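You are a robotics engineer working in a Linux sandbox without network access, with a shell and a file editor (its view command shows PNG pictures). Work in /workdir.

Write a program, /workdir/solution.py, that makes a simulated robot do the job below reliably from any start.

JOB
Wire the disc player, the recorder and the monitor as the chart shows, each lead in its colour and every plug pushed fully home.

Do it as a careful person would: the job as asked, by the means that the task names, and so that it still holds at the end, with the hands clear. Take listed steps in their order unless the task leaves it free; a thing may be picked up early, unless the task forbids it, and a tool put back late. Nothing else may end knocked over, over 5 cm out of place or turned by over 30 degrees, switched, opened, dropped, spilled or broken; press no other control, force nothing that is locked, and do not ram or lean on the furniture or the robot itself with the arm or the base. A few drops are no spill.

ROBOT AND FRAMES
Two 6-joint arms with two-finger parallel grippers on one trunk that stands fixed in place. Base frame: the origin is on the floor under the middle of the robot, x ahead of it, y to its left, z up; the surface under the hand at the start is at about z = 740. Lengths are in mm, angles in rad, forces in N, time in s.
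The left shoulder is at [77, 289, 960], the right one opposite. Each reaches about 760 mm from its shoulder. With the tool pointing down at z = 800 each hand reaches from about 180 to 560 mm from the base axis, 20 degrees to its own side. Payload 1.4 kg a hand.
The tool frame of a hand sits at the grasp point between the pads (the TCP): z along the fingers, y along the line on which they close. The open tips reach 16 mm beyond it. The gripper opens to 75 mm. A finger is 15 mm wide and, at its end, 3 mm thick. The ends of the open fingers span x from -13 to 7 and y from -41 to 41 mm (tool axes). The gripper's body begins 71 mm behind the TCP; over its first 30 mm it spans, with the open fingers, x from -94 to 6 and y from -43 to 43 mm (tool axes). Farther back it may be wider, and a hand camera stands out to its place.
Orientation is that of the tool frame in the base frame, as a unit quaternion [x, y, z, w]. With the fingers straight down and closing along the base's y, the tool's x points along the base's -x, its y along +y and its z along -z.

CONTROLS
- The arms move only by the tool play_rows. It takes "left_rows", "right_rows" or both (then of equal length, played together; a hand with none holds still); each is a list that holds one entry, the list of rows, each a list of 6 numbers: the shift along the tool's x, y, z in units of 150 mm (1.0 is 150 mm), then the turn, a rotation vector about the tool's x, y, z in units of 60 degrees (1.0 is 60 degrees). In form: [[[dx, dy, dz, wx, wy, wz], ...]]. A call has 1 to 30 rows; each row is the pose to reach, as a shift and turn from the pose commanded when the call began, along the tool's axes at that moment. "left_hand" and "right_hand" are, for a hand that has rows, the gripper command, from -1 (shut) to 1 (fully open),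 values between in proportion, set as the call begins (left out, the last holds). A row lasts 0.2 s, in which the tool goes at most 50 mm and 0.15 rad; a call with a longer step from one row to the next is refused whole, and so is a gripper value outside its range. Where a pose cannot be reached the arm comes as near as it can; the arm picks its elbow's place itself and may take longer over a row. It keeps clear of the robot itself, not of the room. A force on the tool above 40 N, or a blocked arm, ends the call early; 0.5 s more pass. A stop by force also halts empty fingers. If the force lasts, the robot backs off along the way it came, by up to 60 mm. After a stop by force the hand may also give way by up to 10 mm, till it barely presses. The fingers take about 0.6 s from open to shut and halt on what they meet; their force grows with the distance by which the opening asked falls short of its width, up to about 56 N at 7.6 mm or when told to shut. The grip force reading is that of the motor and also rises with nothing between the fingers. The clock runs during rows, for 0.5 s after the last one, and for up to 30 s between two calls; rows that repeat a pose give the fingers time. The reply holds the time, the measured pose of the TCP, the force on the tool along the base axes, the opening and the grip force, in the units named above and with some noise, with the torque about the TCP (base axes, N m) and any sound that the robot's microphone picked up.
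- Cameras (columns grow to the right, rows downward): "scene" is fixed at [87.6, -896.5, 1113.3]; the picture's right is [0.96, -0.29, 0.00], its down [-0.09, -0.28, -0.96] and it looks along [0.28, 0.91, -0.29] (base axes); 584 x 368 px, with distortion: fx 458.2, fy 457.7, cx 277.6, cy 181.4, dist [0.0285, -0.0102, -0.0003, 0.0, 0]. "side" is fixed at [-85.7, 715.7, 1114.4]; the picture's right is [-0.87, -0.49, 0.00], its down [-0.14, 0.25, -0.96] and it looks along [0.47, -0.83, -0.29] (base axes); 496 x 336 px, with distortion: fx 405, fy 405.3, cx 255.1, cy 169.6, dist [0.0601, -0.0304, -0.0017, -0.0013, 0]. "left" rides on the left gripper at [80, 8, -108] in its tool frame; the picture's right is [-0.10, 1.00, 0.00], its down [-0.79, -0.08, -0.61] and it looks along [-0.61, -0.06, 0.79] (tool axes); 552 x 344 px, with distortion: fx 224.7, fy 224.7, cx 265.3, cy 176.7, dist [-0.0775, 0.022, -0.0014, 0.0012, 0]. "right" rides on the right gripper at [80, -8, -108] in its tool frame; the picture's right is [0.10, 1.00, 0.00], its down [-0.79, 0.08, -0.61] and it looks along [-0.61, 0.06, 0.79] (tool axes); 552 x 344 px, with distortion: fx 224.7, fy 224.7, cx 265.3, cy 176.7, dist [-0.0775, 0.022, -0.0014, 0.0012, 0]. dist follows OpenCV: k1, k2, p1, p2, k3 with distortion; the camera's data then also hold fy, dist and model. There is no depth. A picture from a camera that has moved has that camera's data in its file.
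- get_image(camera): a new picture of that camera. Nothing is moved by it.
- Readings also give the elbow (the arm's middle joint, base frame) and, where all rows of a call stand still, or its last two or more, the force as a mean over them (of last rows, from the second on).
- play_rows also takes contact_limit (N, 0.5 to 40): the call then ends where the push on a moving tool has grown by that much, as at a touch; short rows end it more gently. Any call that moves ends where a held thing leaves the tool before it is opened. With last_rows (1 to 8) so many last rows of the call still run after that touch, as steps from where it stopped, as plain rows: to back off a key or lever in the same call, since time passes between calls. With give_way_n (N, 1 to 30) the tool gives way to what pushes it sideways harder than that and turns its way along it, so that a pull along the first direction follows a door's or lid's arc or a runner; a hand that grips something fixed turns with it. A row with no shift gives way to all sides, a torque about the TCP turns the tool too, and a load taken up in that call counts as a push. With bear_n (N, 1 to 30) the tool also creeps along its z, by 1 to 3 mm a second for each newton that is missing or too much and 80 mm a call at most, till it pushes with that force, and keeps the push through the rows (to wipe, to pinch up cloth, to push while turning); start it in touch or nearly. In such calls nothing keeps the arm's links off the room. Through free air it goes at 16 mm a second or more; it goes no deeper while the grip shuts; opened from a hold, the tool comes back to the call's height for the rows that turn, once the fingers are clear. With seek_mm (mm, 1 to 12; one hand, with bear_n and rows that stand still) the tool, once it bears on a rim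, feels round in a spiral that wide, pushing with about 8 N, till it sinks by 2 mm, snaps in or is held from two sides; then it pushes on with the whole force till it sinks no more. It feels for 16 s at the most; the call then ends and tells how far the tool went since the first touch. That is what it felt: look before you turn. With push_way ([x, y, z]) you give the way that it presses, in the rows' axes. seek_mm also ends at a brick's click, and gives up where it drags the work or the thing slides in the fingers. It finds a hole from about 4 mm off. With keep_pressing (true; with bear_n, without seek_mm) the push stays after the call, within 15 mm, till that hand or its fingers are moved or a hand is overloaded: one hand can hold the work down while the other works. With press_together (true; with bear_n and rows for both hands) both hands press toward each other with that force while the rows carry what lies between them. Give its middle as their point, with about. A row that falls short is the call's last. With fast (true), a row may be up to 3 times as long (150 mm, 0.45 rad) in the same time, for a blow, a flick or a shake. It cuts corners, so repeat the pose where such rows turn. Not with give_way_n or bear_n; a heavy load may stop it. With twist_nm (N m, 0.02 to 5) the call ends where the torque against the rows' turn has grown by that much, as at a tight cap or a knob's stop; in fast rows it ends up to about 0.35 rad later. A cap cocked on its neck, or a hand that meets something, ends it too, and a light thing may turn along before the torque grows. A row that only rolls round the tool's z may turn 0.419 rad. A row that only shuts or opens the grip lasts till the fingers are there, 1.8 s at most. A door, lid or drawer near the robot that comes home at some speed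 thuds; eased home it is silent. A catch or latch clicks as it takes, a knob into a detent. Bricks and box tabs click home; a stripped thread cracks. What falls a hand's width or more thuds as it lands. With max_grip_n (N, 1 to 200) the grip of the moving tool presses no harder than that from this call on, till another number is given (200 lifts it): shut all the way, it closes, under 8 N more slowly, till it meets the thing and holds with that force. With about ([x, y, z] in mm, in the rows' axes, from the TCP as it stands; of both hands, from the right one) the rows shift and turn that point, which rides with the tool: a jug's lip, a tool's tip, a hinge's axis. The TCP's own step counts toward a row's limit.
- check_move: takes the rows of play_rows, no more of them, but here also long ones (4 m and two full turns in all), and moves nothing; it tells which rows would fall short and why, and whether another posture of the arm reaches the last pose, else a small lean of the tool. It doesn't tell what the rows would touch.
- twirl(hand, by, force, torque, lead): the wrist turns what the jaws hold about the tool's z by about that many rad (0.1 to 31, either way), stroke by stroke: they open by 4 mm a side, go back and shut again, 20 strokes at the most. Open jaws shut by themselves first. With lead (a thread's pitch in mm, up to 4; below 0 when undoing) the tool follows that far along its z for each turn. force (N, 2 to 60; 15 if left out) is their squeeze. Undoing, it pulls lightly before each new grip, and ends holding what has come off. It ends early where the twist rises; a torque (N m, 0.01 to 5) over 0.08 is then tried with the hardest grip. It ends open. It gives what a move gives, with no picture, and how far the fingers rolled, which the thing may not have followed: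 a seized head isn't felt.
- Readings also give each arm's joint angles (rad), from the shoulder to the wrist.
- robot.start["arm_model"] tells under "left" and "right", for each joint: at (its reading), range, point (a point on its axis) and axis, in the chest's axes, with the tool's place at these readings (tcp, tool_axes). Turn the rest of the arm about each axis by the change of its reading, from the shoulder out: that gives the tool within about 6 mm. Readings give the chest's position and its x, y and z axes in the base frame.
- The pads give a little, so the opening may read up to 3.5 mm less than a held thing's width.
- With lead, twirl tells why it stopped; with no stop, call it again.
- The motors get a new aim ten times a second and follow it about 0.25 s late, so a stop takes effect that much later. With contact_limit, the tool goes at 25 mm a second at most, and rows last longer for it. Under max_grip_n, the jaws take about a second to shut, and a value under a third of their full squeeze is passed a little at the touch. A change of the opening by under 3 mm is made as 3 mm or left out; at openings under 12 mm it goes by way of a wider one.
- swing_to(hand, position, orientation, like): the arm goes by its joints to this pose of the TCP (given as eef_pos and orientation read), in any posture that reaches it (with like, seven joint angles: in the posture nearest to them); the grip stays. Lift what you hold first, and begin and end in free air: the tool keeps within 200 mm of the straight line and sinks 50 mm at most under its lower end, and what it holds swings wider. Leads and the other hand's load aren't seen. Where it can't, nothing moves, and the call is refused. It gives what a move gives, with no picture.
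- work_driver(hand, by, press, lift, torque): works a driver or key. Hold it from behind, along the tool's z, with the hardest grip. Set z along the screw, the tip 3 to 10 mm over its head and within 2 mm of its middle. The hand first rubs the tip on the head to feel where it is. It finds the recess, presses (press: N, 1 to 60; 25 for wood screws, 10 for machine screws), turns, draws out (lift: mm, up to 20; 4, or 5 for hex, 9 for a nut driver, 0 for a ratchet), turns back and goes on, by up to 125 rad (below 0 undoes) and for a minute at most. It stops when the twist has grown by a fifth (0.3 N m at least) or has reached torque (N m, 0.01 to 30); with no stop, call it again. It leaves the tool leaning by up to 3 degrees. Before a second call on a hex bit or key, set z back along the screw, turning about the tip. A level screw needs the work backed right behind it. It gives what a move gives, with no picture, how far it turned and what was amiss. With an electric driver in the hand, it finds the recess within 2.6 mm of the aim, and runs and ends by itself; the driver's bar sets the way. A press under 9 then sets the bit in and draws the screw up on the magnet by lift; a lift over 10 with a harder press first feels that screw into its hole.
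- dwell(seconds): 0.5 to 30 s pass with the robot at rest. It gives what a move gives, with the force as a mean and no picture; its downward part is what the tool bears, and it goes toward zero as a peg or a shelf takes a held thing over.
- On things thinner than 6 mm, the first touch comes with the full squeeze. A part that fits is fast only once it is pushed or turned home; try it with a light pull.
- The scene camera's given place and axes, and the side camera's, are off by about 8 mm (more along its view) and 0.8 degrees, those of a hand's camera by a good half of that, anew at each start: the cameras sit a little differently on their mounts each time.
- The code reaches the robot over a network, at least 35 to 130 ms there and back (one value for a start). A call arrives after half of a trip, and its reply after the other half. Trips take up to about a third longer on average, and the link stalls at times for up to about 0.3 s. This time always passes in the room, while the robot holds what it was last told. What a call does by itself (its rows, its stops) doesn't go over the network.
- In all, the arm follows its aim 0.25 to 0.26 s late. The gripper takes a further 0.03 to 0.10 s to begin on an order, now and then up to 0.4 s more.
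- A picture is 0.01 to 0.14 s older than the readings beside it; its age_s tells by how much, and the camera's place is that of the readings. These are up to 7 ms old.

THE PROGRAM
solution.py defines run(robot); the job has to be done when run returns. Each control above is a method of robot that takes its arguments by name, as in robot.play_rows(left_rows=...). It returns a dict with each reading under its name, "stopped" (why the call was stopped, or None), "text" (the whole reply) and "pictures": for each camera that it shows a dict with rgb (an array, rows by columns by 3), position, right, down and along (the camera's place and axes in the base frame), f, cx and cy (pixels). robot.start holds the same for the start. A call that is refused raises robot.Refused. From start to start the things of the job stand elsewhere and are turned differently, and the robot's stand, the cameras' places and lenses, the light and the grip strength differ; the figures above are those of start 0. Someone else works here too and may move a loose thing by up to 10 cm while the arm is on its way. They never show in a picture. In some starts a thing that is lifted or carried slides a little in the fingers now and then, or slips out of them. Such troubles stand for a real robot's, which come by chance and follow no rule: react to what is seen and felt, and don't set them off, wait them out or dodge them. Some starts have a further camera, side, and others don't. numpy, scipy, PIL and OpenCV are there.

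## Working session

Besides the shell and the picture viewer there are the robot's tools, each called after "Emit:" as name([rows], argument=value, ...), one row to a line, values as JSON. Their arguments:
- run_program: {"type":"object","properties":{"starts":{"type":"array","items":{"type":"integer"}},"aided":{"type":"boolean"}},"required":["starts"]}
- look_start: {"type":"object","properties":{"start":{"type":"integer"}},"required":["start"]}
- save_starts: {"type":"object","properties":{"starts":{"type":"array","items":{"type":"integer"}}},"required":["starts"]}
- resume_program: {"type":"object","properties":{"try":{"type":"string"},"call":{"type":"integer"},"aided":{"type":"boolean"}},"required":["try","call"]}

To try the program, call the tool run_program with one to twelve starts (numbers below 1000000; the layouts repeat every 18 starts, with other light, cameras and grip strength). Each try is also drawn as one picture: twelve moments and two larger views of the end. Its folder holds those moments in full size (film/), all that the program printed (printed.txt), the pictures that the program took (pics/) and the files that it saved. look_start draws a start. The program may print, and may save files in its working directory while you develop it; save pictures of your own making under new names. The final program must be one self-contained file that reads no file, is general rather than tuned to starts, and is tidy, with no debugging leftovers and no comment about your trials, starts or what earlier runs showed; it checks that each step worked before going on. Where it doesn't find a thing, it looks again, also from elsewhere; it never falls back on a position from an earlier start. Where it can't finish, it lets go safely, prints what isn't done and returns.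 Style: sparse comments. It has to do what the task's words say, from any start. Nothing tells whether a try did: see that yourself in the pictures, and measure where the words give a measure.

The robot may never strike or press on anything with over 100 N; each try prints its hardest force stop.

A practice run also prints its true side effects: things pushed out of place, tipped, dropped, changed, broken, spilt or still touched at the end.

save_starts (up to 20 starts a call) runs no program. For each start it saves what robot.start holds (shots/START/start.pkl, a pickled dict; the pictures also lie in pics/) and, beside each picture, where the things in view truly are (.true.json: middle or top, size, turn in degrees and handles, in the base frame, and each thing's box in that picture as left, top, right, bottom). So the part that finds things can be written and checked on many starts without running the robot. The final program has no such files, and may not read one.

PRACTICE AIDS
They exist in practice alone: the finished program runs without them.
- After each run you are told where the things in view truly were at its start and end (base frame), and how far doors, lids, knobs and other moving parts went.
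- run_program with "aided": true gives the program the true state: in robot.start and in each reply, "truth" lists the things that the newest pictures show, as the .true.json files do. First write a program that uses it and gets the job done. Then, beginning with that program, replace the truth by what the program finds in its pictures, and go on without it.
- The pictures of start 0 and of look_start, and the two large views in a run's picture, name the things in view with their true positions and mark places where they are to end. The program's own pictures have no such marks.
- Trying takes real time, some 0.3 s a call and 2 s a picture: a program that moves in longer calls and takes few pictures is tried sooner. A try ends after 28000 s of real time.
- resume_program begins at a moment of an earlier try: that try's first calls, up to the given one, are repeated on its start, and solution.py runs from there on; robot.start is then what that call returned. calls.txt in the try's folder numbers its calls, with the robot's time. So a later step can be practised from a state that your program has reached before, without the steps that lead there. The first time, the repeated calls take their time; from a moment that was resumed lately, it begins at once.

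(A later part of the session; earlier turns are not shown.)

```bash
cd /workdir && cat w/core.py
```

```text
import itertools

import cv2
import numpy as np
from scipy.optimize import least_squares
from scipy.spatial.transform import Rotation

UP = np.array([0., 0., 1.])
JOINTS = [0, 1, 3, 4, 5, 6]


# ---------------------------------------------------------------- geometry

def turn(w):
    return cv2.Rodrigues(np.asarray(w, float))[0]


def turn_of(R):
    return Rotation.from_matrix(R).as_rotvec()


def unit(v):
    return v / np.linalg.norm(v, axis=-1, keepdims=True)


def ahead(yaw):
    return np.array([np.cos(yaw), np.sin(yaw), 0.])


def tool_axes(yaw, pitch):
    """Fingers down, swung by pitch toward the heading yaw."""
    return turn([0, 0, yaw]) @ turn([0, -pitch, 0]) @ np.diag([-1., 1., -1.])


class View:
    """A picture with its lens, the camera's pose and the mask of what the fingers leave free."""

    def __init__(self, pic):
        self.rgb = pic['rgb'].astype(np.float32)
        self.f = np.array([pic['f'], pic.get('fy', pic['f'])])
        self.c = np.array([pic['cx'], pic['cy']])
        self.dist = np.array(pic.get('dist', np.zeros(5)), float)
        self.p = np.array(pic['position'], float)
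        self.R = Rotation.from_matrix(np.array([pic['right'], pic['down'], pic['along']]).T).as_matrix()
        self.free = np.ones(self.rgb.shape[:2], np.float32)

    def pixels(self, X, pose=None):
        p, R = pose or (self.p, self.R)
        X = (X - p) @ R
        depth = np.maximum(X[..., 2], .4 * np.hypot(X[..., 0], X[..., 1]) + 1e-6)
        x, y = X[..., 0] / depth, X[..., 1] / depth
        k1, k2, p1, p2, k3 = self.dist
        r2 = x * x + y * y
        d = 1 + r2 * (k1 + r2 * (k2 + r2 * k3))
        return np.stack([x * d + 2 * p1 * x * y + p2 * (r2 + 2 * x * x),
                         y * d + 2 * p2 * x * y + p1 * (r2 + 2 * y * y)], -1) * self.f + self.c

    def sample(self, X, image=None):
        at = self.pixels(X).astype(np.float32)
        return (cv2.remap(self.rgb if image is None else image, at, None, cv2.INTER_LINEAR),
                cv2.remap(self.free, at, None, cv2.INTER_LINEAR))


# ---------------------------------------------------------------- the front panels

INK = {'yellow': (205, 165, 35), 'white': (205, 205, 205), 'red': (185, 40, 35), 'black': (115, 130, 142)}
WORD_WIDTH = {'VIDEO': 24.5, 'AUDIO': 25.5, 'LEFT': 19.5, 'RIGHT': 24.5, 'ANT': 16.3, 'IN': 7.6, 'OUT': 16.5}
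SOCKET_HEIGHT = 45.
DOTS = 2.


class Panel:
    """A drawing of a front panel: u runs right and v up from its first socket, in mm."""

    def __init__(self, name, face, ink, span, title, vent, sockets):
        self.name, self.span, self.sockets = name, span, sockets
        self.corner = np.array([span[0] - 10, 50])
        s = 8
        image = np.empty((100 * s, (span[1] - span[0] + 20) * s, 3), np.float32)
        image[:] = face

        def at(u, v):
            return int((u - self.corner[0]) * s), int((self.corner[1] - v) * s)

        def write(text, u, v, width, height):
            m = np.zeros((160, 110 * len(text)), np.uint8)
            cv2.putText(m, text, (10, 120), cv2.FONT_HERSHEY_SIMPLEX, 4, 255, 17)
            x, y, w, h = cv2.boundingRect(m)
            m = cv2.resize(m[y:y + h, x:x + w], (int(width * s), int(height * s)), interpolation=cv2.INTER_AREA)
            x, y = at(u - width / 2, v + height / 2)
            part = image[y:y + m.shape[0], x:x + m.shape[1]]
            part += m[..., None] / 255 * (ink - part)

        self.marks = []
        for label, (u, colour) in sockets.items():
            hole = 3.1 if colour == 'black' else 2.1
            for r, shade in ((9, INK[colour]), (5, face), (hole + .8, (100, 102, 105)), (hole, (25, 25, 28))):
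                cv2.circle(image, at(u, 0), int(r * s), shade, -1)
            for word, v in zip(label.split(), (22.5, 13.9)):
                write(word, u, v, WORD_WIDTH[word], 5.6)
            self.marks += [(u, 0, 11, 10.5), (u, 18, 14, 8)]
        u, v, width = title
        write(name, u, v, width, 7.4)
        self.marks += [(u + k * width / 4, v, width / 4 + 2, 6) for k in (-1, 1)]
        if vent:
            for u in vent[0] + 6 * np.arange(12) - 33:
                cv2.rectangle(image, at(u - 1.2, vent[1] + 7), at(u + 1.2, vent[1] - 7), (30, 30, 30), -1)
            self.marks += [(vent[0] + k * 27, vent[1], 13, 9) for k in (-1, 1)]
        self.image = cv2.resize(image, None, fx=DOTS / s, fy=DOTS / s, interpolation=cv2.INTER_AREA)

    def cut(self, mark, blur):
        """The drawing around a mark, and the (u, v) of its first pixel."""
        u, v, a, b = mark
        x, y = int((u - a - self.corner[0]) * DOTS), int((self.corner[1] - v - b) * DOTS)
        part = self.image[y - 6:y + int(2 * b * DOTS) + 6, x - 6:x + int(2 * a * DOTS) + 6]
        part = cv2.GaussianBlur(part, (0, 0), blur[0] * DOTS, sigmaY=blur[1] * DOTS)[6:-6, 6:-6]
        return part, self.corner + np.array([x + .5, -y - .5]) / DOTS


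PANELS = [
    Panel('DISC PLAYER', (130, 134, 140), (35, 35, 38), (-120, 114), (-79.6, -28.4, 74), (73.7, -28.7),
          {'VIDEO OUT': (0, 'yellow'), 'LEFT OUT': (40, 'white'), 'RIGHT OUT': (80, 'red')}),
    Panel('RECORDER', (32, 38, 48), (190, 190, 190), (-33, 333), (4.4, -26.6, 55), None,
          {'VIDEO IN': (0, 'yellow'), 'LEFT IN': (40, 'white'), 'RIGHT IN': (80, 'red'), 'ANT IN': (145, 'black'),
           'VIDEO OUT': (210, 'yellow'), 'AUDIO OUT': (250, 'white'), 'ANT OUT': (295, 'black')}),
    Panel('MONITOR', (175, 165, 140), (40, 38, 35), (-24, 191), (5.7, -28.6, 48), (154, -28.7),
          {'ANT IN': (0, 'black'), 'VIDEO IN': (42, 'yellow'), 'AUDIO IN': (82, 'white'), 'VIDEO OUT': (140, 'yellow')}),
]


def on_panel(place, u, v):
    x, y, yaw, z = place
    u, v = np.broadcast_arrays(u, v)
    return np.stack([x + u * np.sin(yaw), y - u * np.cos(yaw), z + v], -1)


def likeness(image, free, pattern, least=.55):
    """Normalised colour correlation over the free pixels only."""
    def corr(a, b):
        return cv2.matchTemplate(np.ascontiguousarray(a), np.ascontiguousarray(b), cv2.TM_CCORR)

    one = np.ones(pattern.shape[:2], np.float32)
    n = np.maximum(corr(free, one), 1e-3)
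    image, pattern = image - image.mean((0, 1)), pattern - pattern.mean((0, 1))
    seen = image * free[..., None]
    both, a, b = corr(seen, pattern), corr((seen * image).sum(2), one), corr(free, (pattern ** 2).sum(2))
    for k in range(3):
        sa, sb = corr(seen[..., k], one), corr(free, pattern[..., k])
        both, a, b = both - sa * sb / n, a - sa * sa / n, b - sb * sb / n
    return np.where(n > least * one.size, both / np.sqrt(np.maximum(a, n) * np.maximum(b, n)), -1)


def match_marks(view, d, place, margin):
    """Rings and print of panel d, found near where place puts them: (d, u, v, pixel, score)."""
    found, m = [], int(margin * DOTS)
    for mark in PANELS[d].marks:
        u, v = mark[:2]
        px = view.pixels(on_panel(place, u + np.array([0, 1, 0]), v + np.array([0, 0, 1])))
        scale = np.linalg.norm(px[1:] - px[0], axis=1)
        if scale.min() < .3 or (px[0] < 0).any() or (px[0] > view.free.shape[::-1]).any():
            continue
        pattern, first = PANELS[d].cut(mark, .7 / scale)
        h, w = pattern.shape[:2]
        image, free = view.sample(on_panel(place, *np.meshgrid(first[0] + np.arange(-m, w + m) / DOTS,
                                                               first[1] - np.arange(-m, h + m) / DOTS)))
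        if free.mean() < .2:
            continue
        score = likeness(image, free, pattern)
        j, i = np.unravel_index(score.argmax(), score.shape)
        if not (0 < min(i, j) and max(i, j) < 2 * m) or score[j, i] < .7 or score[j - 1:j + 2, i - 1:i + 2].min() < 0:
            continue
        di, dj = ((a - c) / 2 / min(a - 2 * b + c, -1e-9) for a, b, c in (score[j, i - 1:i + 2], score[j - 1:j + 2, i]))
        pixel = view.pixels(on_panel(place, u + (i + di - m) / DOTS, v - (j + dj - m) / DOTS))
        found.append((d, u, v, pixel, score[j, i]))
    return found


def socket_candidates(view, d, z):
    """The best-looking spots for each socket of panel d anywhere in the picture: (score, u, point)."""
    U, V = np.meshgrid(np.arange(-450., 450), np.arange(90., -90, -1))
    best = {}
    for x in (465, 510, 560, 615):
        k = (x - view.p[0]) / (520 - view.p[0])
        place = (x, view.p[1], 0, view.p[2] + (z - view.p[2]) * k)
        image, free = view.sample(on_panel(place, U, V))
        for u, _ in PANELS[d].sockets.values():
            pattern = cv2.resize(PANELS[d].cut((u, 7.5, 14, 18.5), (1, 1.2))[0], None, fx=1 / DOTS, fy=1 / DOTS)
            score = cv2.matchTemplate(image, pattern, cv2.TM_CCOEFF_NORMED)
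            score *= cv2.erode(free, np.ones((15, 15)))[26:26 + score.shape[0], 14:14 + score.shape[1]]
            for _ in range(2):
                j, i = np.unravel_index(score.argmax(), score.shape)
                best.setdefault(u, []).append((score[j, i], u, on_panel(place, U[j, i] + 13.5, V[j, i] - 25.5)))
                score[max(j - 12, 0):j + 12, max(i - 12, 0):i + 12] = 0
    out = []
    for spots in best.values():
        kept = []
        for spot in sorted(spots, key=lambda s: -s[0]):
            if spot[0] > .55 and all(np.linalg.norm(view.pixels(spot[2]) - view.pixels(k[2])) > 6 for k in kept):
                kept.append(spot)
        out += kept[:2]
    return out


# ---------------------------------------------------------------- the fingers in the hand's picture

# Tool frame, y counted from the pad's face: the outer edge on the camera's side, and the pad's far edge.
FINGER_BACK = np.array([(9, 2.55, 8.8), (9, 6.7, -14.2), (9, 12.2, -27.2), (9, 18.5, -42.2), (9, 22.3, -52.2),
                        (9, 22.6, -59.2)])
FINGER_FRONT = np.array([(-9.5, 0, 7.8), (-17.7, 0, -2.2), (-29.7, .5, -17.2), (-43.4, 1.5, -32.2)])
FINGER_TIP = np.array([9, 1, 12.4])


def finger_points(points, side, width):
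    return (points + [0, width / 2, 0]) * [1, side, 1]


def fit_mount(views, mount):
    """The camera's true pose on the hand, from the outline of the fingers in (view, opening) pairs."""
    def pose(x):
        return mount[0] + x[:3], mount[1] @ turn(x[3:] / 100)

    outlines = []
    for view, width in views:
        spots = []
        for side in (-1, 1):
            for line, out in ((FINGER_BACK, side), (FINGER_FRONT, -side))[:1 + (width > 50)]:
                line = finger_points(line, side, width)
                spots += [(a + (b - a) * t, b - a, (0, out, 0)) for a, b in zip(line, line[1:])
                          for t in (.1, .3, .5, .7, .9)]
            spots += [(finger_points(FINGER_TIP, side, width), (0, 1, 0), (0, 0, 1))] * 4
        outlines.append((view, cv2.GaussianBlur(view.rgb, (0, 0), .7).max(2), *map(np.array, zip(*spots))))
    x = np.zeros(6)
    for reach in (20, 14, 9, 6, 4, 3, 2):
        edges = []
        for view, grey, X, along, out in outlines:
            p = view.pixels(X, pose(x))
            normal = unit(view.pixels(X + unit(along), pose(x)) - p)[:, ::-1] * [1, -1]
            normal *= np.sign(((view.pixels(X + out, pose(x)) - p) * normal).sum(1))[:, None]
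            s = np.arange(-reach - 1, reach + 1.01, .25)
            line = cv2.remap(grey, (p[:, None] + normal[:, None] * s[:, None]).astype(np.float32), None, cv2.INTER_LINEAR)
            rise, inside = line[:, 8:] - line[:, :-8], line[:, :-8]
            k = (rise / (inside + 5) / (1 + np.maximum(inside - 60, 0) / 10)).argmax(1)
            rise = rise * (abs(np.arange(rise.shape[1]) - k[:, None]) < 8)
            top = np.maximum(rise - .7 * rise.max(1, keepdims=True), 0) + 1e-9
            edges.append((view, X, normal, p + normal * (top @ s[4:-4] / top.sum(1))[:, None],
                          np.clip(rise.max(1) / 25, 0, 1)))

        def misfit(x):
            r = np.concatenate([((v.pixels(X, pose(x)) - e) * n).sum(1) * w for v, X, n, e, w in edges])
            c = .25 * reach
            return np.r_[np.sign(r) * c * np.sqrt(np.log1p((r / c) ** 2)) / .5, x / [4, 4, 4, .5, .5, .5]]

        fit = least_squares(misfit, x, method='lm', diff_step=None)
        x = fit.x
    weight = np.concatenate([e[4] for e in edges])
    return pose(x), np.average(abs(fit.fun[:-6]) < 1.2 * weight, weights=weight)


def finger_mask(view, mount, width):
    mask = np.zeros(view.free.shape, np.uint8)

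    def fill(points):
        cv2.fillConvexPoly(mask, cv2.convexHull(np.round(view.pixels(points, mount)).astype(np.int32)), 1)

    back = np.vstack([FINGER_TIP, FINGER_BACK, (9, 23, -72)])
    front = np.array([(0, 0, 12.4), (-9, 0, 8.8), (-27, 0, -14.2), (-39, 0, -27.2), (-52, 0, -42.2), (-65, 0, -52.2),
                      (-80, 0, -59.2), (-90, 0, -72)])
    for side in (-1, 1):
        for k in range(len(back) - 1):
            fill(finger_points(np.vstack([back[k:k + 2], back[k:k + 2] * [1, 0, 1], front[k:k + 2]]), side, width))
    fill(np.array([(x, y, z) for x in (9, -90) for y in (-50, 50) for z in (-62, -105)]))
    return 1 - cv2.dilate(mask, np.ones((3, 3))).astype(np.float32)


# ---------------------------------------------------------------- one arm

STIFFNESS = np.array([80., 80, 80, 10, 10, 10])
HAND = np.array([(x, y, z) for x in (-94, 6) for y in (-43, 43) for z in (-71, -101)]
                + [(x, y, -108) for x in (60, 100) for y in (-35, 35)] + [(9, -35, -45), (9, 35, -45)])
STAND = np.array([180, 440, 890])  # the corner of the robot's own stand


class Arm:
    """Kinematics and joint-level control of one arm through the rows of play_rows."""

    def __init__(self, robot, side):
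        self.robot, self.side, self.sign = robot, side, 1 if side == 'left' else -1
        start, model = robot.start, robot.start['arm_model'][side]
        chest, axes = np.array(start['chest position']), np.array(start['chest axes']).T
        self.zero, self.limits = np.array(model['at'])[JOINTS], np.array(model['range'])[JOINTS]
        self.points = np.array(model['point'])[JOINTS] @ axes.T + chest
        self.axes = unit(np.array(model['axis'])[JOINTS] @ axes.T)
        self.home = axes @ model['tcp'] + chest, Rotation.from_matrix(axes @ np.array(model['tool_axes']).T).as_matrix()
        self.q, self.play = self.zero.copy(), np.zeros(6)
        self.order = self.q.copy()
        self.lag = np.array([[[-1., -1, -1, -1, -1, -1], [1, 1, 1, 1, 1, 1]],
                             [[-1, -1.2, -1.6, -1, -.7, -1], [1, 1, 1, 1, 1, 1]]])  # fast and slow, each way
        self.mounts, self.mount, self.other = [], None, None
        self.snapped = False
        self.read(start)

    def chain(self, q):
        """The tool's pose, and each joint's point and axis."""
        R, t, points, axes = np.eye(3), np.zeros(3), [], []
        for point, axis, angle in zip(self.points, self.axes, q - self.zero):
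            points.append(R @ point + t)
            axes.append(R @ axis)
            R = R @ turn(axis * angle)
            t = points[-1] - R @ point
        return R @ self.home[0] + t, R @ self.home[1], np.array(points), np.array(axes)

    def jacobian(self, q, point=np.zeros(3)):
        p, R, points, axes = self.chain(q)
        return np.vstack([np.cross(axes, p + R @ point - points).T, axes.T])

    def solve(self, p, R, q, model=None):
        for _ in range(15):
            p1, R1 = (model or self.chain)(q)[:2]
            J = self.jacobian(q) * np.repeat([1, 200], 3)[:, None]
            step = np.linalg.solve(J.T @ J + np.eye(6), J.T @ np.r_[p - p1, 200 * turn_of(R @ R1.T)])
            q = q + step * min(1, .4 / (abs(step).max() + 1e-12))
            if abs(step).max() < 1e-4:
                break
        return q

    def weight(self, q):
        """The rough torque of gravity on each joint, N m."""
        p, R, points, axes = self.chain(q)
        masses = np.array([0, 1.4, 1., .45, .4, .75])
        centres = np.array([points[0], points[1:3].mean(0), points[2:4].mean(0), points[4], points[5],
                            p + R @ [-35, 0, -90]])
        return np.array([axes[j] @ np.cross(masses[j:] @ (centres[j:] - points[j]), -9.81e-3 * UP) for j in range(6)])

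    def slack(self, q):
        """How far an order must lead each joint to overcome its friction."""
        return np.array([.007, .002, .002, .013, .013, .012]) + np.array([0, .0019, .0026, .004, 0, 0]) * abs(self.weight(q))

    def told_mount(self, view, p, R):
        """The camera's pose on the hand as the robot believes it to be."""
        self.mounts.append(np.r_[(view.p - p) @ R, turn_of(R.T @ view.R)])
        mount = np.median(self.mounts, 0)
        return mount[:3], turn(mount[3:])

    def read(self, reply):
        self.width = reply[self.side + '_width']
        self.arrive(np.array(reply[self.side + '_joint angles'])[JOINTS])

    def arrive(self, q):
        self.play = np.clip(self.play + (q - self.q) / .0035, -1, 1)
        self.q = q

    def send(self, orders, opening=None):
        """Play joint orders as rows; steps that are too long are split."""
        path = [self.order]
        for q in np.clip(orders, *(self.limits + [.01, -.01]).T):
            (p0, R0), (p1, R1) = self.chain(path[-1])[:2], self.chain(q)[:2]
            n = int(max(np.linalg.norm(p1 - p0) / 44, np.linalg.norm(turn_of(R0.T @ R1)) / .13)) + 1
            path += list(np.linspace(path[-1], q, n + 1)[1:])
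        options = {} if opening is None else {self.side + '_hand': float(np.clip(opening / 37.55 - 1, -1, 1))}
        for k in range(1, len(path), 30):
            p0, R0 = self.chain(self.order)[:2]
            rows = [np.r_[(p - p0) @ R0 / 150, turn_of(R0.T @ R) * 3 / np.pi].tolist()
                    for p, R, _, _ in map(self.chain, path[k:k + 30])]
            reply = self.robot.play_rows(**{self.side + '_rows': [rows]}, **options)
            self.read(reply)
            self.snapped |= 'snap' in reply['text']
            self.order = path[k:k + 30][-1]
            if reply['stopped']:
                self.other.read(reply)
                self.order, self.other.order = self.q, self.other.q
                return False
            if 'out of reach' in reply['text']:
                self.read(self.robot.play_rows(**{self.side + '_rows': [[[0] * 6] * 3]}))
                self.order = self.q + self.lead(self.q, self.play)
                return False
        return True

    def lead(self, q, way, slow=1):
        return np.where(way > 0, self.lag[slow, 1], self.lag[slow, 0]) * self.slack(q)

    def follow(self, path, slow, opening=None, rest=1, learn=True):
        """Go through joint positions, leading each joint by its friction, which is learnt in free air."""
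        lead, way, last, orders = self.order - self.q, np.zeros(6), self.q, []
        for q in path:
            moves = abs(q - last) > 6e-4
            way[moves] = np.sign(q - last)[moves]
            last = np.where(moves, q, last)
            orders.append(q + np.where(way == 0, lead, self.lead(q, way, slow)))
        done = self.send(orders + orders[-1:] * rest, opening)
        if done and learn:
            felt = (self.order - self.q) / self.slack(self.q)
            for k, s in enumerate((-1, 1)):
                self.lag[slow, k] += .6 * (way == s) * (s * np.clip(s * felt, -.5, 2.8) - self.lag[slow, k])
        return done

    def reaches(self, p, R, model):
        """The margin, in rad, by which the arm can take this pose."""
        heading = np.arctan2(*(p - self.points[0])[1::-1]) * self.axes[0, 2]
        q = self.solve(p, R, self.solve(p, R, np.array([heading, .6, 1.2, .4, 1.57, 0])), model)
        told, axes = self.chain(q)[:2]
        if np.linalg.norm(model(q)[0] - p) > 1 or (abs(told + HAND @ axes.T) < STAND).all(1).any():
            return -1.
        return min((q - self.limits[:, 0] - [0, 0, .45, 0, 0, 0]).min(), (self.limits[:, 1] - q).min())


# ---------------------------------------------------------------- where things truly are

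class World:
    """A Kalman filter over the panels' places and the errors of both arms, fed by the hand cameras."""

    # offsets, play, sag, base tilt, mount, and what remains of the camera's pose
    ARM_SPREAD = np.r_[.025, .02, .025, .05, .05, .05, [.003] * 6, .001, .001, .002, .01, .01, .003, .012, .012,
                       [2.5] * 3, [.007] * 3, [.7] * 3, [.004] * 3]

    def __init__(self):
        self.x = np.r_[520, 280, 0, 520, 150, 0, 520, -230, 0, 740 + SOCKET_HEIGHT, np.zeros(64)]
        self.P = np.diag(np.r_[[60, 300, .2] * 3, 1.5, self.ARM_SPREAD, self.ARM_SPREAD] ** 2)
        self.known = [False] * 3
        self.seen_at = {}

    @property
    def table(self):
        return self.x[9] - SOCKET_HEIGHT

    def place(self, d, x=None):
        x = self.x if x is None else x
        return (*x[3 * d:3 * d + 3], x[9])

    def socket(self, d, label):
        return on_panel(self.place(d), PANELS[d].sockets[label][0], 0.), ahead(self.place(d)[2])

    def clearance(self, X):
        """How far points lie in front of the row of devices."""
        corners = np.array([on_panel(self.place(d), u, 0.) for d in range(3) for u in PANELS[d].span])
        corners = corners[np.argsort(corners[:, 1])]
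        beyond = np.maximum(np.maximum(corners[0, 1] - X[..., 1], X[..., 1] - corners[-1, 1]), 0)
        return np.interp(X[..., 1], corners[:, 1], corners[:, 0]) - X[..., 0] + beyond

    @staticmethod
    def part(arm):
        return slice(10, 42) if arm.side == 'left' else slice(42, 74)

    def calibrated(self, arm):
        return self.P.diagonal()[self.part(arm)][:6].max() < .03 ** 2

    def camera(self, arm, q, x=None, slopes=False):
        e = (self.x if x is None else x)[self.part(arm)]
        weight = arm.weight(q)
        p, R, points, axes = arm.chain(q + e[:6] + e[6:12] * arm.play + e[12:18] * weight)
        tilt, rest, base = turn([*e[18:20], 0]), turn(e[29:32]), arm.points[0]
        tcp = base + tilt @ (p - base) + e[26:29]
        R = rest @ tilt @ R
        p, Rc = tcp + R @ (arm.mount[0] + e[20:23]), R @ arm.mount[1] @ turn(e[23:26])
        if not slopes:
            return p, Rc

        def about(axes, point):
            return np.vstack([np.cross(axes, p - point).T, axes.T])

        joints, zero = about(axes, points), np.zeros((3, 3))
        return (p, Rc), np.hstack([joints, joints * arm.play, joints * weight, about(np.eye(3)[:2], base),
                                   np.vstack([R, zero]), np.vstack([zero, Rc]), np.vstack([np.eye(3), zero]),
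                                   about(np.eye(3), tcp)])

    def tool(self, arm, q=None):
        p, R = self.camera(arm, arm.q if q is None else q)
        R = R @ arm.mount[1].T
        return p - R @ arm.mount[0], R

    def age(self, arm, doubt=1.):
        """Forget the remainder of the last picture as the arm moves on."""
        moved = abs(arm.q - self.seen_at.get(arm.side, arm.q + 1)).max()
        self.seen_at[arm.side] = arm.q
        keep = .85 * np.exp(-moved / .15)
        k = np.arange(74)[self.part(arm)][26:]
        self.x[k] *= keep
        self.P[k] *= keep
        self.P[:, k] *= keep
        self.P[k, k] += (1 - keep ** 2) * (doubt * self.ARM_SPREAD[26:]) ** 2
        self.P[range(9), range(9)] += np.tile([.1, .1, .0004], 3) ** 2

    def update(self, arm, view, marks, guess=None, noise=.3):
        """The state and covariance that the marks lead to, and which marks agree with it."""
        x = self.x.copy() if guess is None else guess
        d, u, v, seen, score = map(np.array, zip(*marks))
        rows = np.arange(len(d))
        for soft in (30, 10, 4, 2, 1.2, 1):
            pose, slopes = self.camera(arm, arm.q, x, True)
            yaw = x[3 * d + 2]
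            X = on_panel((x[3 * d], x[3 * d + 1], yaw, x[9]), u, v)
            px = view.pixels(X, pose)
            G = np.stack([view.pixels(X + e * .01, pose) - px for e in np.eye(3)], -1) * 100
            H = np.zeros((len(d), 2, 74))
            H[rows, :, 3 * d], H[rows, :, 3 * d + 1], H[:, :, 9] = G[..., 0], G[..., 1], G[..., 2]
            H[rows, :, 3 * d + 2] = G[..., 0] * (u * np.cos(yaw))[:, None] + G[..., 1] * (u * np.sin(yaw))[:, None]
            H[:, :, self.part(arm)] = np.concatenate([-G, np.cross(G, (X - pose[0])[:, None])], -1) @ slopes
            miss = np.linalg.norm(seen - px, axis=1)
            spread = noise * np.where(v == 0, 1, 1.4) * (1 + 5 * np.maximum(.9 - score, 0))
            H = H.reshape(-1, 74)
            S = H @ self.P @ H.T + np.diag(np.repeat(spread ** 2 * (1 + (miss / soft) ** 2) ** 2, 2))
            gain = np.linalg.solve(S, H @ self.P).T
            x = self.x + gain @ ((seen - px).ravel() + H @ (x - self.x))
        P = self.P - gain @ H @ self.P
        return x, (P + P.T) / 2, miss < 1.3

    def track(self, arm, view, panels, x=None, margins=(6,)):
        """Match the panels' marks and fit the state to them, without adopting it."""
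        x, P, marks = self.x if x is None else x, self.P, []
        for margin in margins:
            view.p, view.R = self.camera(arm, arm.q, x)
            marks = [m for d in panels for m in match_marks(view, d, self.place(d, x), margin)]
            if len(marks) < 2:
                return self.x, self.P, []
            x, P, good = self.update(arm, view, marks, x.copy())
            marks = list(itertools.compress(marks, good))
        return x, P, marks

    def search(self, arm, view, d):
        """Look for panel d anywhere in the picture."""
        view.p, view.R = self.camera(arm, arm.q)
        pairs = []
        for a, b in itertools.combinations(socket_candidates(view, d, self.x[9]), 2):
            gap = (a[2] - view.p) / (a[2] - view.p)[0] - (b[2] - view.p) / (b[2] - view.p)[0]
            if a[1] != b[1] and abs(gap[2]) < .35 * abs(gap[1]) and 400 < view.p[0] + (b[1] - a[1]) / gap[1] < 700:
                pairs.append((a[0] + b[0], (b[1] - a[1]) / gap[1],
                              [(d, s[1], 0, view.pixels(s[2]), 1) for s in (a, b)], a))
        best = None
        for _, depth, marks, a in sorted(pairs, key=lambda p: -p[0])[:6]:
            x = self.x.copy()
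            spot = view.p + (a[2] - view.p) / (a[2] - view.p)[0] * depth
            x[3 * d:3 * d + 3] = spot[0], spot[1] + a[1], 0
            eye = view.p, view.R
            x = self.update(arm, view, marks, x, 1.)[0]
            x, P, marks = self.track(arm, view, [d], x, (10, 6, 3))
            view.p, view.R = eye
            worth = sum(m[4] > .8 for m in marks)
            if worth >= 6 and (best is None or worth > best[0]):
                best = worth, x, P
        if best:
            _, self.x, self.P = best
            self.known[d] = True

    def loosen(self, d, by):
        """Allow for device d having slid."""
        k = np.arange(3 * d, 3 * d + 3)
        self.P[k, k] += (by * np.array([1, .5, .003])) ** 2

    def recover(self, arm, view, d):
        """Find panel d again after it has slid."""
        before, best = self.P.copy(), (None, None, [])
        self.loosen(d, 30)
        for shift in ((0, 0), (-30, 0), (30, 0), (0, 20), (0, -20)):
            x = self.x.copy()
            x[3 * d:3 * d + 2] += shift
            best = max(best, self.track(arm, view, [d], x, (22, 8, 3)), key=lambda fit: len(fit[2]))
        self.P = before
        if len(best[2]) >= 5:
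            self.x, self.P, view.marks = best
        view.p, view.R = self.camera(arm, arm.q)
        return len(best[2]) >= 5

    def observe(self, arm, view, doubt=1., search=False):
        """Take in a hand picture; afterwards the view has its true pose and the marks that were seen."""
        self.age(arm, doubt)
        view.marks = []
        panels = [d for d in range(3) if self.known[d]]
        if search and not self.calibrated(arm):
            for d in (1, 0, 2):
                self.search(arm, view, d)
        else:
            x, P, marks = self.track(arm, view, panels, margins=(12, 4) if search or doubt > 1 else (5,))
            if len(marks) >= 2:
                self.x, self.P = x, P
            for d in range(3):
                if search and not self.known[d]:
                    self.search(arm, view, d)
            view.marks = marks
        view.p, view.R = self.camera(arm, arm.q)
```

```bash
cd /workdir && cat w/plugs.py
```

```text
from core import *

# ---------------------------------------------------------------- the plugs

RADIUS, HALF_BODY = 6.5, 13.
TIP = {'yellow': 31., 'white': 31., 'red': 31., 'black': 27.}
COLOURS = ('yellow', 'white', 'red', 'black')


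class Plug:
    def __init__(self, colour, centre, yaw=0., worth=0.):
        self.colour, self.centre, self.yaw, self.worth = colour, centre, (yaw + np.pi) % (2 * np.pi) - np.pi, worth
        self.view, self.cable = None, []

    def become(self, other):
        self.centre, self.yaw, self.view = other.centre, other.yaw, other.view
        self.cable = trace(self)

    def points(self, along, left=0., up=0.):
        return (self.centre + np.multiply.outer(along, ahead(self.yaw))
                + np.multiply.outer(left, ahead(self.yaw + np.pi / 2)) + np.multiply.outer(up, UP))


def strength(rgb, colour):
    """A channel in which a plug of this colour stands out."""
    r, g, b = np.moveaxis(rgb, -1, 0)
    return {'yellow': (r + g) / 2 - b, 'red': r - (g + b) / 2, 'white': np.minimum(r, b), 'black': -np.maximum(r, b)}[colour]


def rays(view):
    h, w = view.free.shape
    px = np.stack(np.meshgrid(np.arange(w), np.arange(h)), -1).reshape(-1, 1, 2).astype(np.float32)
    K = np.array([[view.f[0], 0, view.c[0]], [0, view.f[1], view.c[1]], [0, 0, 1]])
    xy = cv2.undistortPoints(px, K, view.dist).reshape(h, w, 2)
    return np.dstack([xy, np.ones((h, w))]) @ view.R.T


def colour_maps(view):
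    """How much each pixel looks like each colour of lead, judged against the blue of the table."""
    log = np.log(cv2.GaussianBlur(view.rgb, (0, 0), .7) + 8)
    warm = log[..., 0] - log[..., 2]
    below = (rays(view)[..., 2] < -.3) & (view.free > 0)
    if below.sum() < 500:
        below = view.free > 0
    blue = below & (warm < np.percentile(warm[below], 15) + .12)
    weight = cv2.blur(blue.astype(np.float32), (91, 91))[..., None]
    table = (cv2.blur(log * blue[..., None], (91, 91)) + .02 * np.median(log[blue], 0)) / (weight + .02)
    r, g, b = np.moveaxis(log - table, -1, 0)

    def above(x, level, soft):
        return np.clip((x - level) / soft + .5, 0, 1).astype(np.float32)

    return {'yellow': above(g - b, .65, .4) * above(g, -.8, .3) * above(g - r, -.75, .2),
            'red': above(r - g, .62, .4),
            'white': above(r - b, .3, .15) * above(b, -.45, .2) * above(r, .12, .25) * above(b - g, -.5, .2),
            'black': above(r - b, .1, .2) * above(-b, .68, .3) * above(-r, .2, .2),
            'table': above(b - r, -.3, .15) * above(b, -.9, .3) * above(-r, -.45, .2)}


def plug_outline(eye, centre, axis):
    """Points on the outline of a plug's body and sleeve, and the outward direction at each."""
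    sight = unit(centre - eye)
    n = unit(np.cross(axis, sight))
    m = np.cross(n, axis)
    m *= -np.sign((m @ sight) * (axis @ sight) + 1e-9)
    spots = []
    for side in (n, -n):
        spots += [(axis * s + side * RADIUS, side) for s in (-10, -6, -2, 2, 6, 10)]
        for angle in (.15, .45, .75):
            out = m * np.cos(angle) + side * np.sin(angle)
            spots.append((axis * HALF_BODY + out * RADIUS, out + axis * .5))
        for angle in (.9, 1.1):
            out = -m * np.cos(angle) + side * np.sin(angle)
            spots.append((-axis * HALF_BODY + out * RADIUS, out - axis * .5))
        spots += [(axis * s + side * (3 + (s + 25) * .11), side) for s in (-24, -22)]
    X, out = map(np.array, zip(*spots))
    return centre + X, out


def fit_plug(view, colour, centre, yaw):
    """Fit a lying plug to its outline. Gives its centre, its heading and the share of the outline that fits."""
    def outline(x):
        return plug_outline(view.p, centre + [x[0], x[1], 0], ahead(yaw + x[2]))

    channel = cv2.GaussianBlur(strength(view.rgb, colour), (0, 0), .6)
    x, spread = np.zeros(3), np.array([5, 5, .2])
    for reach in (3., 2., 1.2):
        X, out = outline(x)
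        p = view.pixels(X)
        normal = unit(view.pixels(X + out) - p)
        scale = view.f[0] / ((centre - view.p) @ view.R[:, 2])
        s = np.arange(-1, 1.01, .04) * (max(reach * scale, 1.5) + 1)
        at = (p[:, None] + normal[:, None] * s[:, None]).astype(np.float32)
        line = cv2.remap(channel, at, None, cv2.INTER_LINEAR)
        k = max(int(round(1 / (s[1] - s[0]))), 1)
        drop = line[:, :-2 * k] - line[:, 2 * k:]
        best = drop.argmax(1)
        top = np.maximum(drop - .7 * drop.max(1, keepdims=True), 0) * (abs(np.arange(drop.shape[1]) - best[:, None]) <= 2 * k) + 1e-9
        edge = p + normal * (top @ s[k:-k] / top.sum(1))[:, None]
        seen = cv2.remap(view.free, at[:, 25:26], None, cv2.INTER_LINEAR)[:, 0] > .5
        weight = np.clip(drop.max(1) / max(.6 * np.median(drop.max(1)), 8), 0, 1) * seen

        def misfit(x):
            r = ((view.pixels(outline(x)[0]) - edge) * normal).sum(1) * weight
            c = max(.3 * reach * scale, .5)
            return np.r_[np.sign(r) * c * np.sqrt(np.log1p((r / c) ** 2)) / .4, x / spread]

        fit = least_squares(misfit, x + 1e-3, method='lm', x_scale=spread, max_nfev=60)
        x = fit.x
    r = abs(fit.fun[:len(weight)]) * .4
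    good = (weight > .5) & (r < weight * max(.7 * scale, .6))
    return centre + [x[0], x[1], 0], yaw + x[2], good.sum() / max(seen.sum(), .7 * len(seen))


def lying_plugs(view, world, colours, near=None, reach=450., heading=None):
    """The plugs on the table, within reach of a point and roughly of one heading if these are given."""
    maps, z, found = view.maps, world.table + RADIUS, []
    c = view.p if near is None else near
    X = np.stack(np.broadcast_arrays(*np.meshgrid(c[0] + np.arange(-reach, reach, 1.5),
                                                  c[1] + np.arange(-reach, reach, 1.5)), z), -1)
    room = (world.clearance(X) > 6) & (np.linalg.norm(X - view.p, axis=-1) < 2.4 * (view.p[2] - z))
    inner = np.array([(s, t) for s in (-11, -5, 0, 5, 10) for t in (-4, 0, 4)] + [(-17, 0), (-21, 0), (-25, 0), (-29, 0)] * 2)
    outer = np.array([(s, t) for s in (-8, 0, 8) for t in (-10, 10)] + [(-30, -7), (-30, 7), (27, 0), (30, 0), (33, 0), (36, 0)])
    ring = np.array([ahead(a) * r for a in np.arange(0, 6.2, .3) for r in (22, 32)])
    flanks = np.array([[(s, side * t) for s in range(-20, 21, 5) for t in range(14, 40, 4)] for side in (-1, 1)])
    shifts = np.array([(s, t) for s in (-9, -6, -3, 0, 3, 6, 9) for t in (-2, 0, 2)])
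    yaws = np.radians(np.arange(-180, 180, 7.5)) if heading is None else heading + np.radians(np.arange(-35, 36, 5))
    A = np.array([[ahead(y), ahead(y + np.pi / 2)] for y in yaws])
    for colour in colours:
        seen = maps[colour] * view.free
        crossed = np.maximum(seen, .6 * view.free * np.max([maps[other] for other in COLOURS], 0))
        mass = cv2.GaussianBlur(view.sample(X, seen)[0] * room, (0, 0), 3.5)
        peaks = np.argwhere((mass == cv2.dilate(mass, np.ones((5, 5)))) & (mass > .45))
        tries = []
        for j, i in sorted(peaks, key=lambda k: -mass[tuple(k)])[:40]:
            table, free = view.sample(X[j, i] + ring[None], maps['table'])
            if (table * free).sum() < .4 * free.sum():
                continue
            centres = X[j, i] + shifts @ A
            inside, outside = (view.sample((centres[:, :, None] + (k @ A)[:, None]).reshape(-1, len(k), 3), m)[0].mean(1)
                               for k, m in ((inner, crossed), (outer, seen)))
            k = (inside - outside).argmax()
            centre = centres.reshape(-1, 3)[k]
            beside = centre + flanks @ A[k // len(shifts)]
            table = view.sample(beside, np.maximum(maps['table'], 1 - view.free))[0]
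            if np.maximum(table, world.clearance(beside) < 6).mean(1).min() > .25:
                tries.append(((inside - outside)[k], centre, yaws[k // len(shifts)]))
        kept = []
        for score, centre, yaw in sorted(tries, key=lambda t: -t[0]):
            if score < .55 or any(np.linalg.norm(centre - k.centre) < 12 for k in kept):
                continue
            *fitted, quality = fit_plug(view, colour, centre, yaw)
            if quality > .5:
                centre, yaw = fitted
            if all(np.linalg.norm(centre - k.centre) > 11 for k in kept):
                steep = (view.p[2] - z) / np.linalg.norm(centre - view.p)
                kept.append(Plug(colour, centre, yaw, quality * score ** 3 * steep))
                kept[-1].view = view
        found += kept
    return found


def merged(plugs):
    """One entry for each plug from several pictures, the best seen first."""
    out = []
    for plug in sorted(plugs, key=lambda p: -p.worth):
        same = [p for p in out if p.colour == plug.colour and np.linalg.norm(p.centre - plug.centre) < 20]
        if same:
            same[0].worth += plug.worth
        else:
            out.append(plug)
    return sorted(out, key=lambda p: -p.worth)


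def pairings(plugs, count):
    """The ways to take so many pairs from the plugs."""
    if count == 0:
        yield []
    for i, j in itertools.combinations(range(len(plugs) * bool(count)), 2):
        for rest in pairings(plugs[i + 1:j] + plugs[j + 1:], count - 1):
            yield [[plugs[i], plugs[j]]] + rest


def unlike_ends(a, b):
    """How little two plugs look like the ends of one lead that lies in a U."""
    return (min(abs(np.linalg.norm(a.centre - b.centre) - 80) / 40, 3) + .5 * (1 - np.cos(a.yaw - b.yaw))
            + 4 / (1 + 5 * a.worth) + 4 / (1 + 5 * b.worth))


def fouling(plug, views, colours):
    """The area of other cables that all the near views show where the fingertips will grip."""
    along, left = (k.reshape(1, -1) for k in np.meshgrid(np.arange(-11., 12), np.r_[-16:-7, 8:17]))
    X = plug.points(along, left, np.array([[-4.5], [0], [4]]))
    seen = [np.max([view.sample(X, view.maps[colour] * view.free)[0] * (abs(left) > 11 * (colour == plug.colour))
                    for colour in colours], 0) for view in views]
    return (np.min(seen, 0) > .5).sum(1).max()


def trace(plug):
    """The cable behind a lying plug, as places to grip 5 mm apart."""
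    if plug.view is None:
        return []
    ridge = cv2.morphologyEx(strength(plug.view.rgb, plug.colour), cv2.MORPH_TOPHAT, np.ones((11, 11))) * plug.view.free
    level = max(plug.view.sample(plug.points(np.arange(-32., -23)[None], np.arange(-3., 4)[:, None]), ridge)[0].max(0).mean(), 10)
    ridge = np.clip((ridge / level - .2) / .55, 0, 1)
    spot, yaw, found = plug.points(-26.), plug.yaw, []
    bends = np.linspace(-.45, .45, 19)
    for _ in range(30):
        yaws = yaw + bends[:, None, None] + bends[::3, None] * np.arange(5) * .6
        arcs = spot - 5 * np.cumsum(np.stack([np.cos(yaws), np.sin(yaws), 0 * yaws], -1), -2)
        seen = plug.view.sample(arcs.reshape(-1, 5, 3) - UP * 4, ridge)[0].reshape(yaws.shape)
        score = (seen @ [.3, .25, .2, .15, .1]).max(1) - .5 * bends ** 2
        if score.max() < .35:
            break
        yaw += bends[score.argmax()]
        spot = spot - 5 * ahead(yaw)
        found.append(Plug(plug.colour, spot, yaw))
    return found


def crowding(plug, points):
    """From 0 to 1: how surely one of the points lies where the fingertips would grip."""
    along, left = (abs((points - plug.centre) @ ahead(plug.yaw + a)) for a in (0, np.pi / 2))
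    return np.clip((20 - np.maximum(along + 5, left).min(initial=99)) / 5, 0, 1)


def within(loop, point):
    """From 0 to 1: how surely the point lies within the loop."""
    return np.clip(.5 + cv2.pointPolygonTest(loop[:, :2].astype(np.float32), point[:2].tolist(), True) / 50, 0, 1)


def trail(plug, spot, shift):
    """Where a spot on the cable and its plug come to lie when the spot is drawn along the table."""
    first = rod = plug.centre - spot.centre
    for _ in range(10):
        rod = unit(rod - shift / 10) * np.linalg.norm(first)
    swing = np.arctan2(np.cross(first, rod)[2], first @ rod)
    return (Plug(plug.colour, spot.centre + shift, spot.yaw + swing),
            Plug(plug.colour, spot.centre + shift + rod, plug.yaw + swing))


def free_shifts(view, world, plug, obstacles):
    """Ways from the plug to where shut fingers come down clear of cables and these points, the best first."""
    steps = np.arange(-60, 61, 2.)
    along, across = np.meshgrid(steps, steps)
    shifts = along[..., None] * ahead(plug.yaw) + across[..., None] * ahead(plug.yaw + np.pi / 2)
    busy = np.zeros(along.shape)
    for height in np.arange(8, 46, 3):
        X = plug.centre + shifts + UP * height
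        behind = view.p + (X - view.p) * (view.p[2] - plug.centre[2]) / (view.p[2] - X[..., 2:])
        s, t = ((behind - plug.centre) @ ahead(plug.yaw + a) for a in (0, np.pi / 2))
        table, free = view.sample(X, view.maps['table'])
        own = (abs(t) < 10 + .2 * np.maximum(-s - 25, 0)) & (s < 37)
        busy = np.maximum(busy, (1 - table) * (free > .99) * ~own * (world.clearance(behind) > 8))
    busy = busy > .65
    for point in obstacles:
        busy |= np.linalg.norm((plug.centre + shifts - point)[..., :2], axis=-1) < 5
    gap = 2 * np.minimum(cv2.distanceTransform(np.uint8(~busy), cv2.DIST_L2, 3), 50)
    cost = (np.hypot(along, across) + .3 * along + 12 * np.maximum(12 - gap, 0)
            + 5 * np.maximum(min(world.clearance(plug.centre), 40) - world.clearance(plug.centre + shifts), 0))
    return shifts.reshape(-1, 3)[cost.ravel().argsort()]


def tip_error(view, mount, tip, axis):
    """How far the tip of a held plug lies from where it is believed, across the line of sight; None if unclear."""
    sight = unit(tip - mount[0])
    up = unit(axis - sight * (axis @ sight))
    s = np.arange(-14, 12, .25)
    X = tip + s[:, None, None] * up + np.linspace(-3, 3, 7)[:, None] * np.cross(up, sight)
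    table = cv2.remap(view.maps['table'], view.pixels(X, mount).astype(np.float32), None, cv2.INTER_LINEAR).mean(1)
    edges = np.array([table[k:k + 10].mean() - table[k - 16:k].mean() for k in range(16, len(s) - 10)])
    return (s[edges.argmax() + 16], up) if edges.max() > .55 else None
```

```bash
cd /workdir && sed -n 255,335p w/job.py
```

```text
        """Correct the plug's place from a near picture. Gives the picture, and how far off the plug was."""
        view = self.look(arm)
        seen = lying_plugs(view, self.world, [plug.colour], plug.centre, reach, plug.yaw)
        self.note('seen', seen)
        best = max(seen, key=lambda p: p.worth - .15 * (np.linalg.norm(p.centre - plug.centre) > 8), default=None)
        if best is None or best.worth < .1 + .15 * (np.linalg.norm(best.centre - plug.centre) > 8):
            return view, None
        gap = np.linalg.norm(best.centre - plug.centre)
        plug.centre, plug.yaw = best.centre, best.yaw
        return view, gap

    def reach_for(self, arm, lead, plug, grip):
        """Bring the open fingers just above the plug, with other cables swept aside."""
        self.travel(arm, *self.grasp_pose(plug, grip, 60), 0)
        above, gap = self.locate(arm, plug, 25)
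        if gap is None or not self.can_grip(arm, plug, grip, .05):
            raise Failed('a %s plug had moved' % plug.colour)
        loops = np.vstack([np.empty((0, 3))] + self.loops())
        shift = next(shift for shift in free_shifts(above, self.world, plug, loops[self.world.clearance(loops) < 75])
                     if all(self.clear(*self.grasp_pose(plug, grip, 16, shift * t)) for t in (.3, .6, 1)))
        self.note('shift', shift)
        self.move(arm, [self.grasp_pose(plug, grip, lift, shift) for lift in (52, 16)])
        if np.linalg.norm(shift) > 3:
            self.move(arm, [self.grasp_pose(plug, grip, 16)], step=8, learn=False)
        if np.linalg.norm(self.world.tool(arm)[0] - self.grasp_pose(plug, grip, 16)[0]) > 10:
            raise Tangled('a cable hung over a %s plug' % plug.colour)
        arm.send([arm.order] * 2, OPEN)
        near, gap = self.locate(arm, plug, 18)
        if gap and gap > 8:
            raise Failed('a %s plug had moved' % plug.colour)
        # Deep shadow looks like black cable, so black counts only where that lead is known to pass.
        black = self.points([other for other in self.leads if other.colour == 'black' != plug.colour])
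        colours = COLOURS[:3 + (np.linalg.norm((black - plug.centre)[:, :2], axis=1).min(initial=99) < 25)]
        area = fouling(plug, (above, near), colours)
        self.note('fouling', area)
        if area > 25 + 15 * len(lead.misses):
            raise Tangled('a cable lay beside a %s plug' % plug.colour)

    def pinch(self, arm, spot, grip, least, most):
        """Grip with the fingertips on the table. Gives the spot in the tool frame."""
        self.move(arm, [self.grasp_pose(spot, grip, lift) for lift in (11, -2.5)], step=6, learn=False)
        p, R = self.world.tool(arm)
        arm.send([arm.q] * 4, 0)
        self.note('held', (spot.centre - p) @ R, arm.width)
        if not least < arm.width < most:
            raise Failed('a %s lead was missed' % spot.colour)
        return (spot.centre - p) @ R

    def haul(self, arm, poses, stage=50., **options):
        """Take what is held through the poses in short stages, so that a cable that has caught is not pulled on."""
        part, width = [], arm.width
        for pose in poses:
            part.append(pose)
            if pose is poses[-1] or np.linalg.norm(pose[0] - self.world.tool(arm)[0]) > stage:
                self.move(arm, part, rest=1 + (pose is poses[-1]), **options)
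                part = []
                if arm.width < .6 * width:
                    raise Failed('a lead slipped out')
                if np.linalg.norm(self.world.tool(arm)[0] - pose[0]) > 16:
                    raise Tangled('a cable caught')

    def carry(self, arm, p, R):
        self.haul(arm, self.route(arm, p, R, 85.))

    def put_down(self, arm, plug, grip):
        self.travel(arm, *self.grasp_pose(plug, grip, 10), height=85.)
        self.move(arm, [self.grasp_pose(plug, grip, -1)], step=5, learn=False)

    def let_go(self, arm):
        arm.send([arm.q] * 3, OPEN)
        p, R = self.world.tool(arm)
        self.move(arm, [(p + UP * 20 - R @ AXIS * 3, R), (p + UP * 45 - R @ AXIS * 25, R)])

    # ------------------------------------------------------------ plugging in

    def socket_pose(self, socket, tip, depth, lift=0., nod=0.):
        """The pose that sets the pin's tip so deep in the socket."""
        spot, way = self.world.socket(*socket)
        R = tool_axes(self.world.place(socket[0])[2], PITCH - nod)
        return spot + way * depth + UP * lift - R @ tip, R
```

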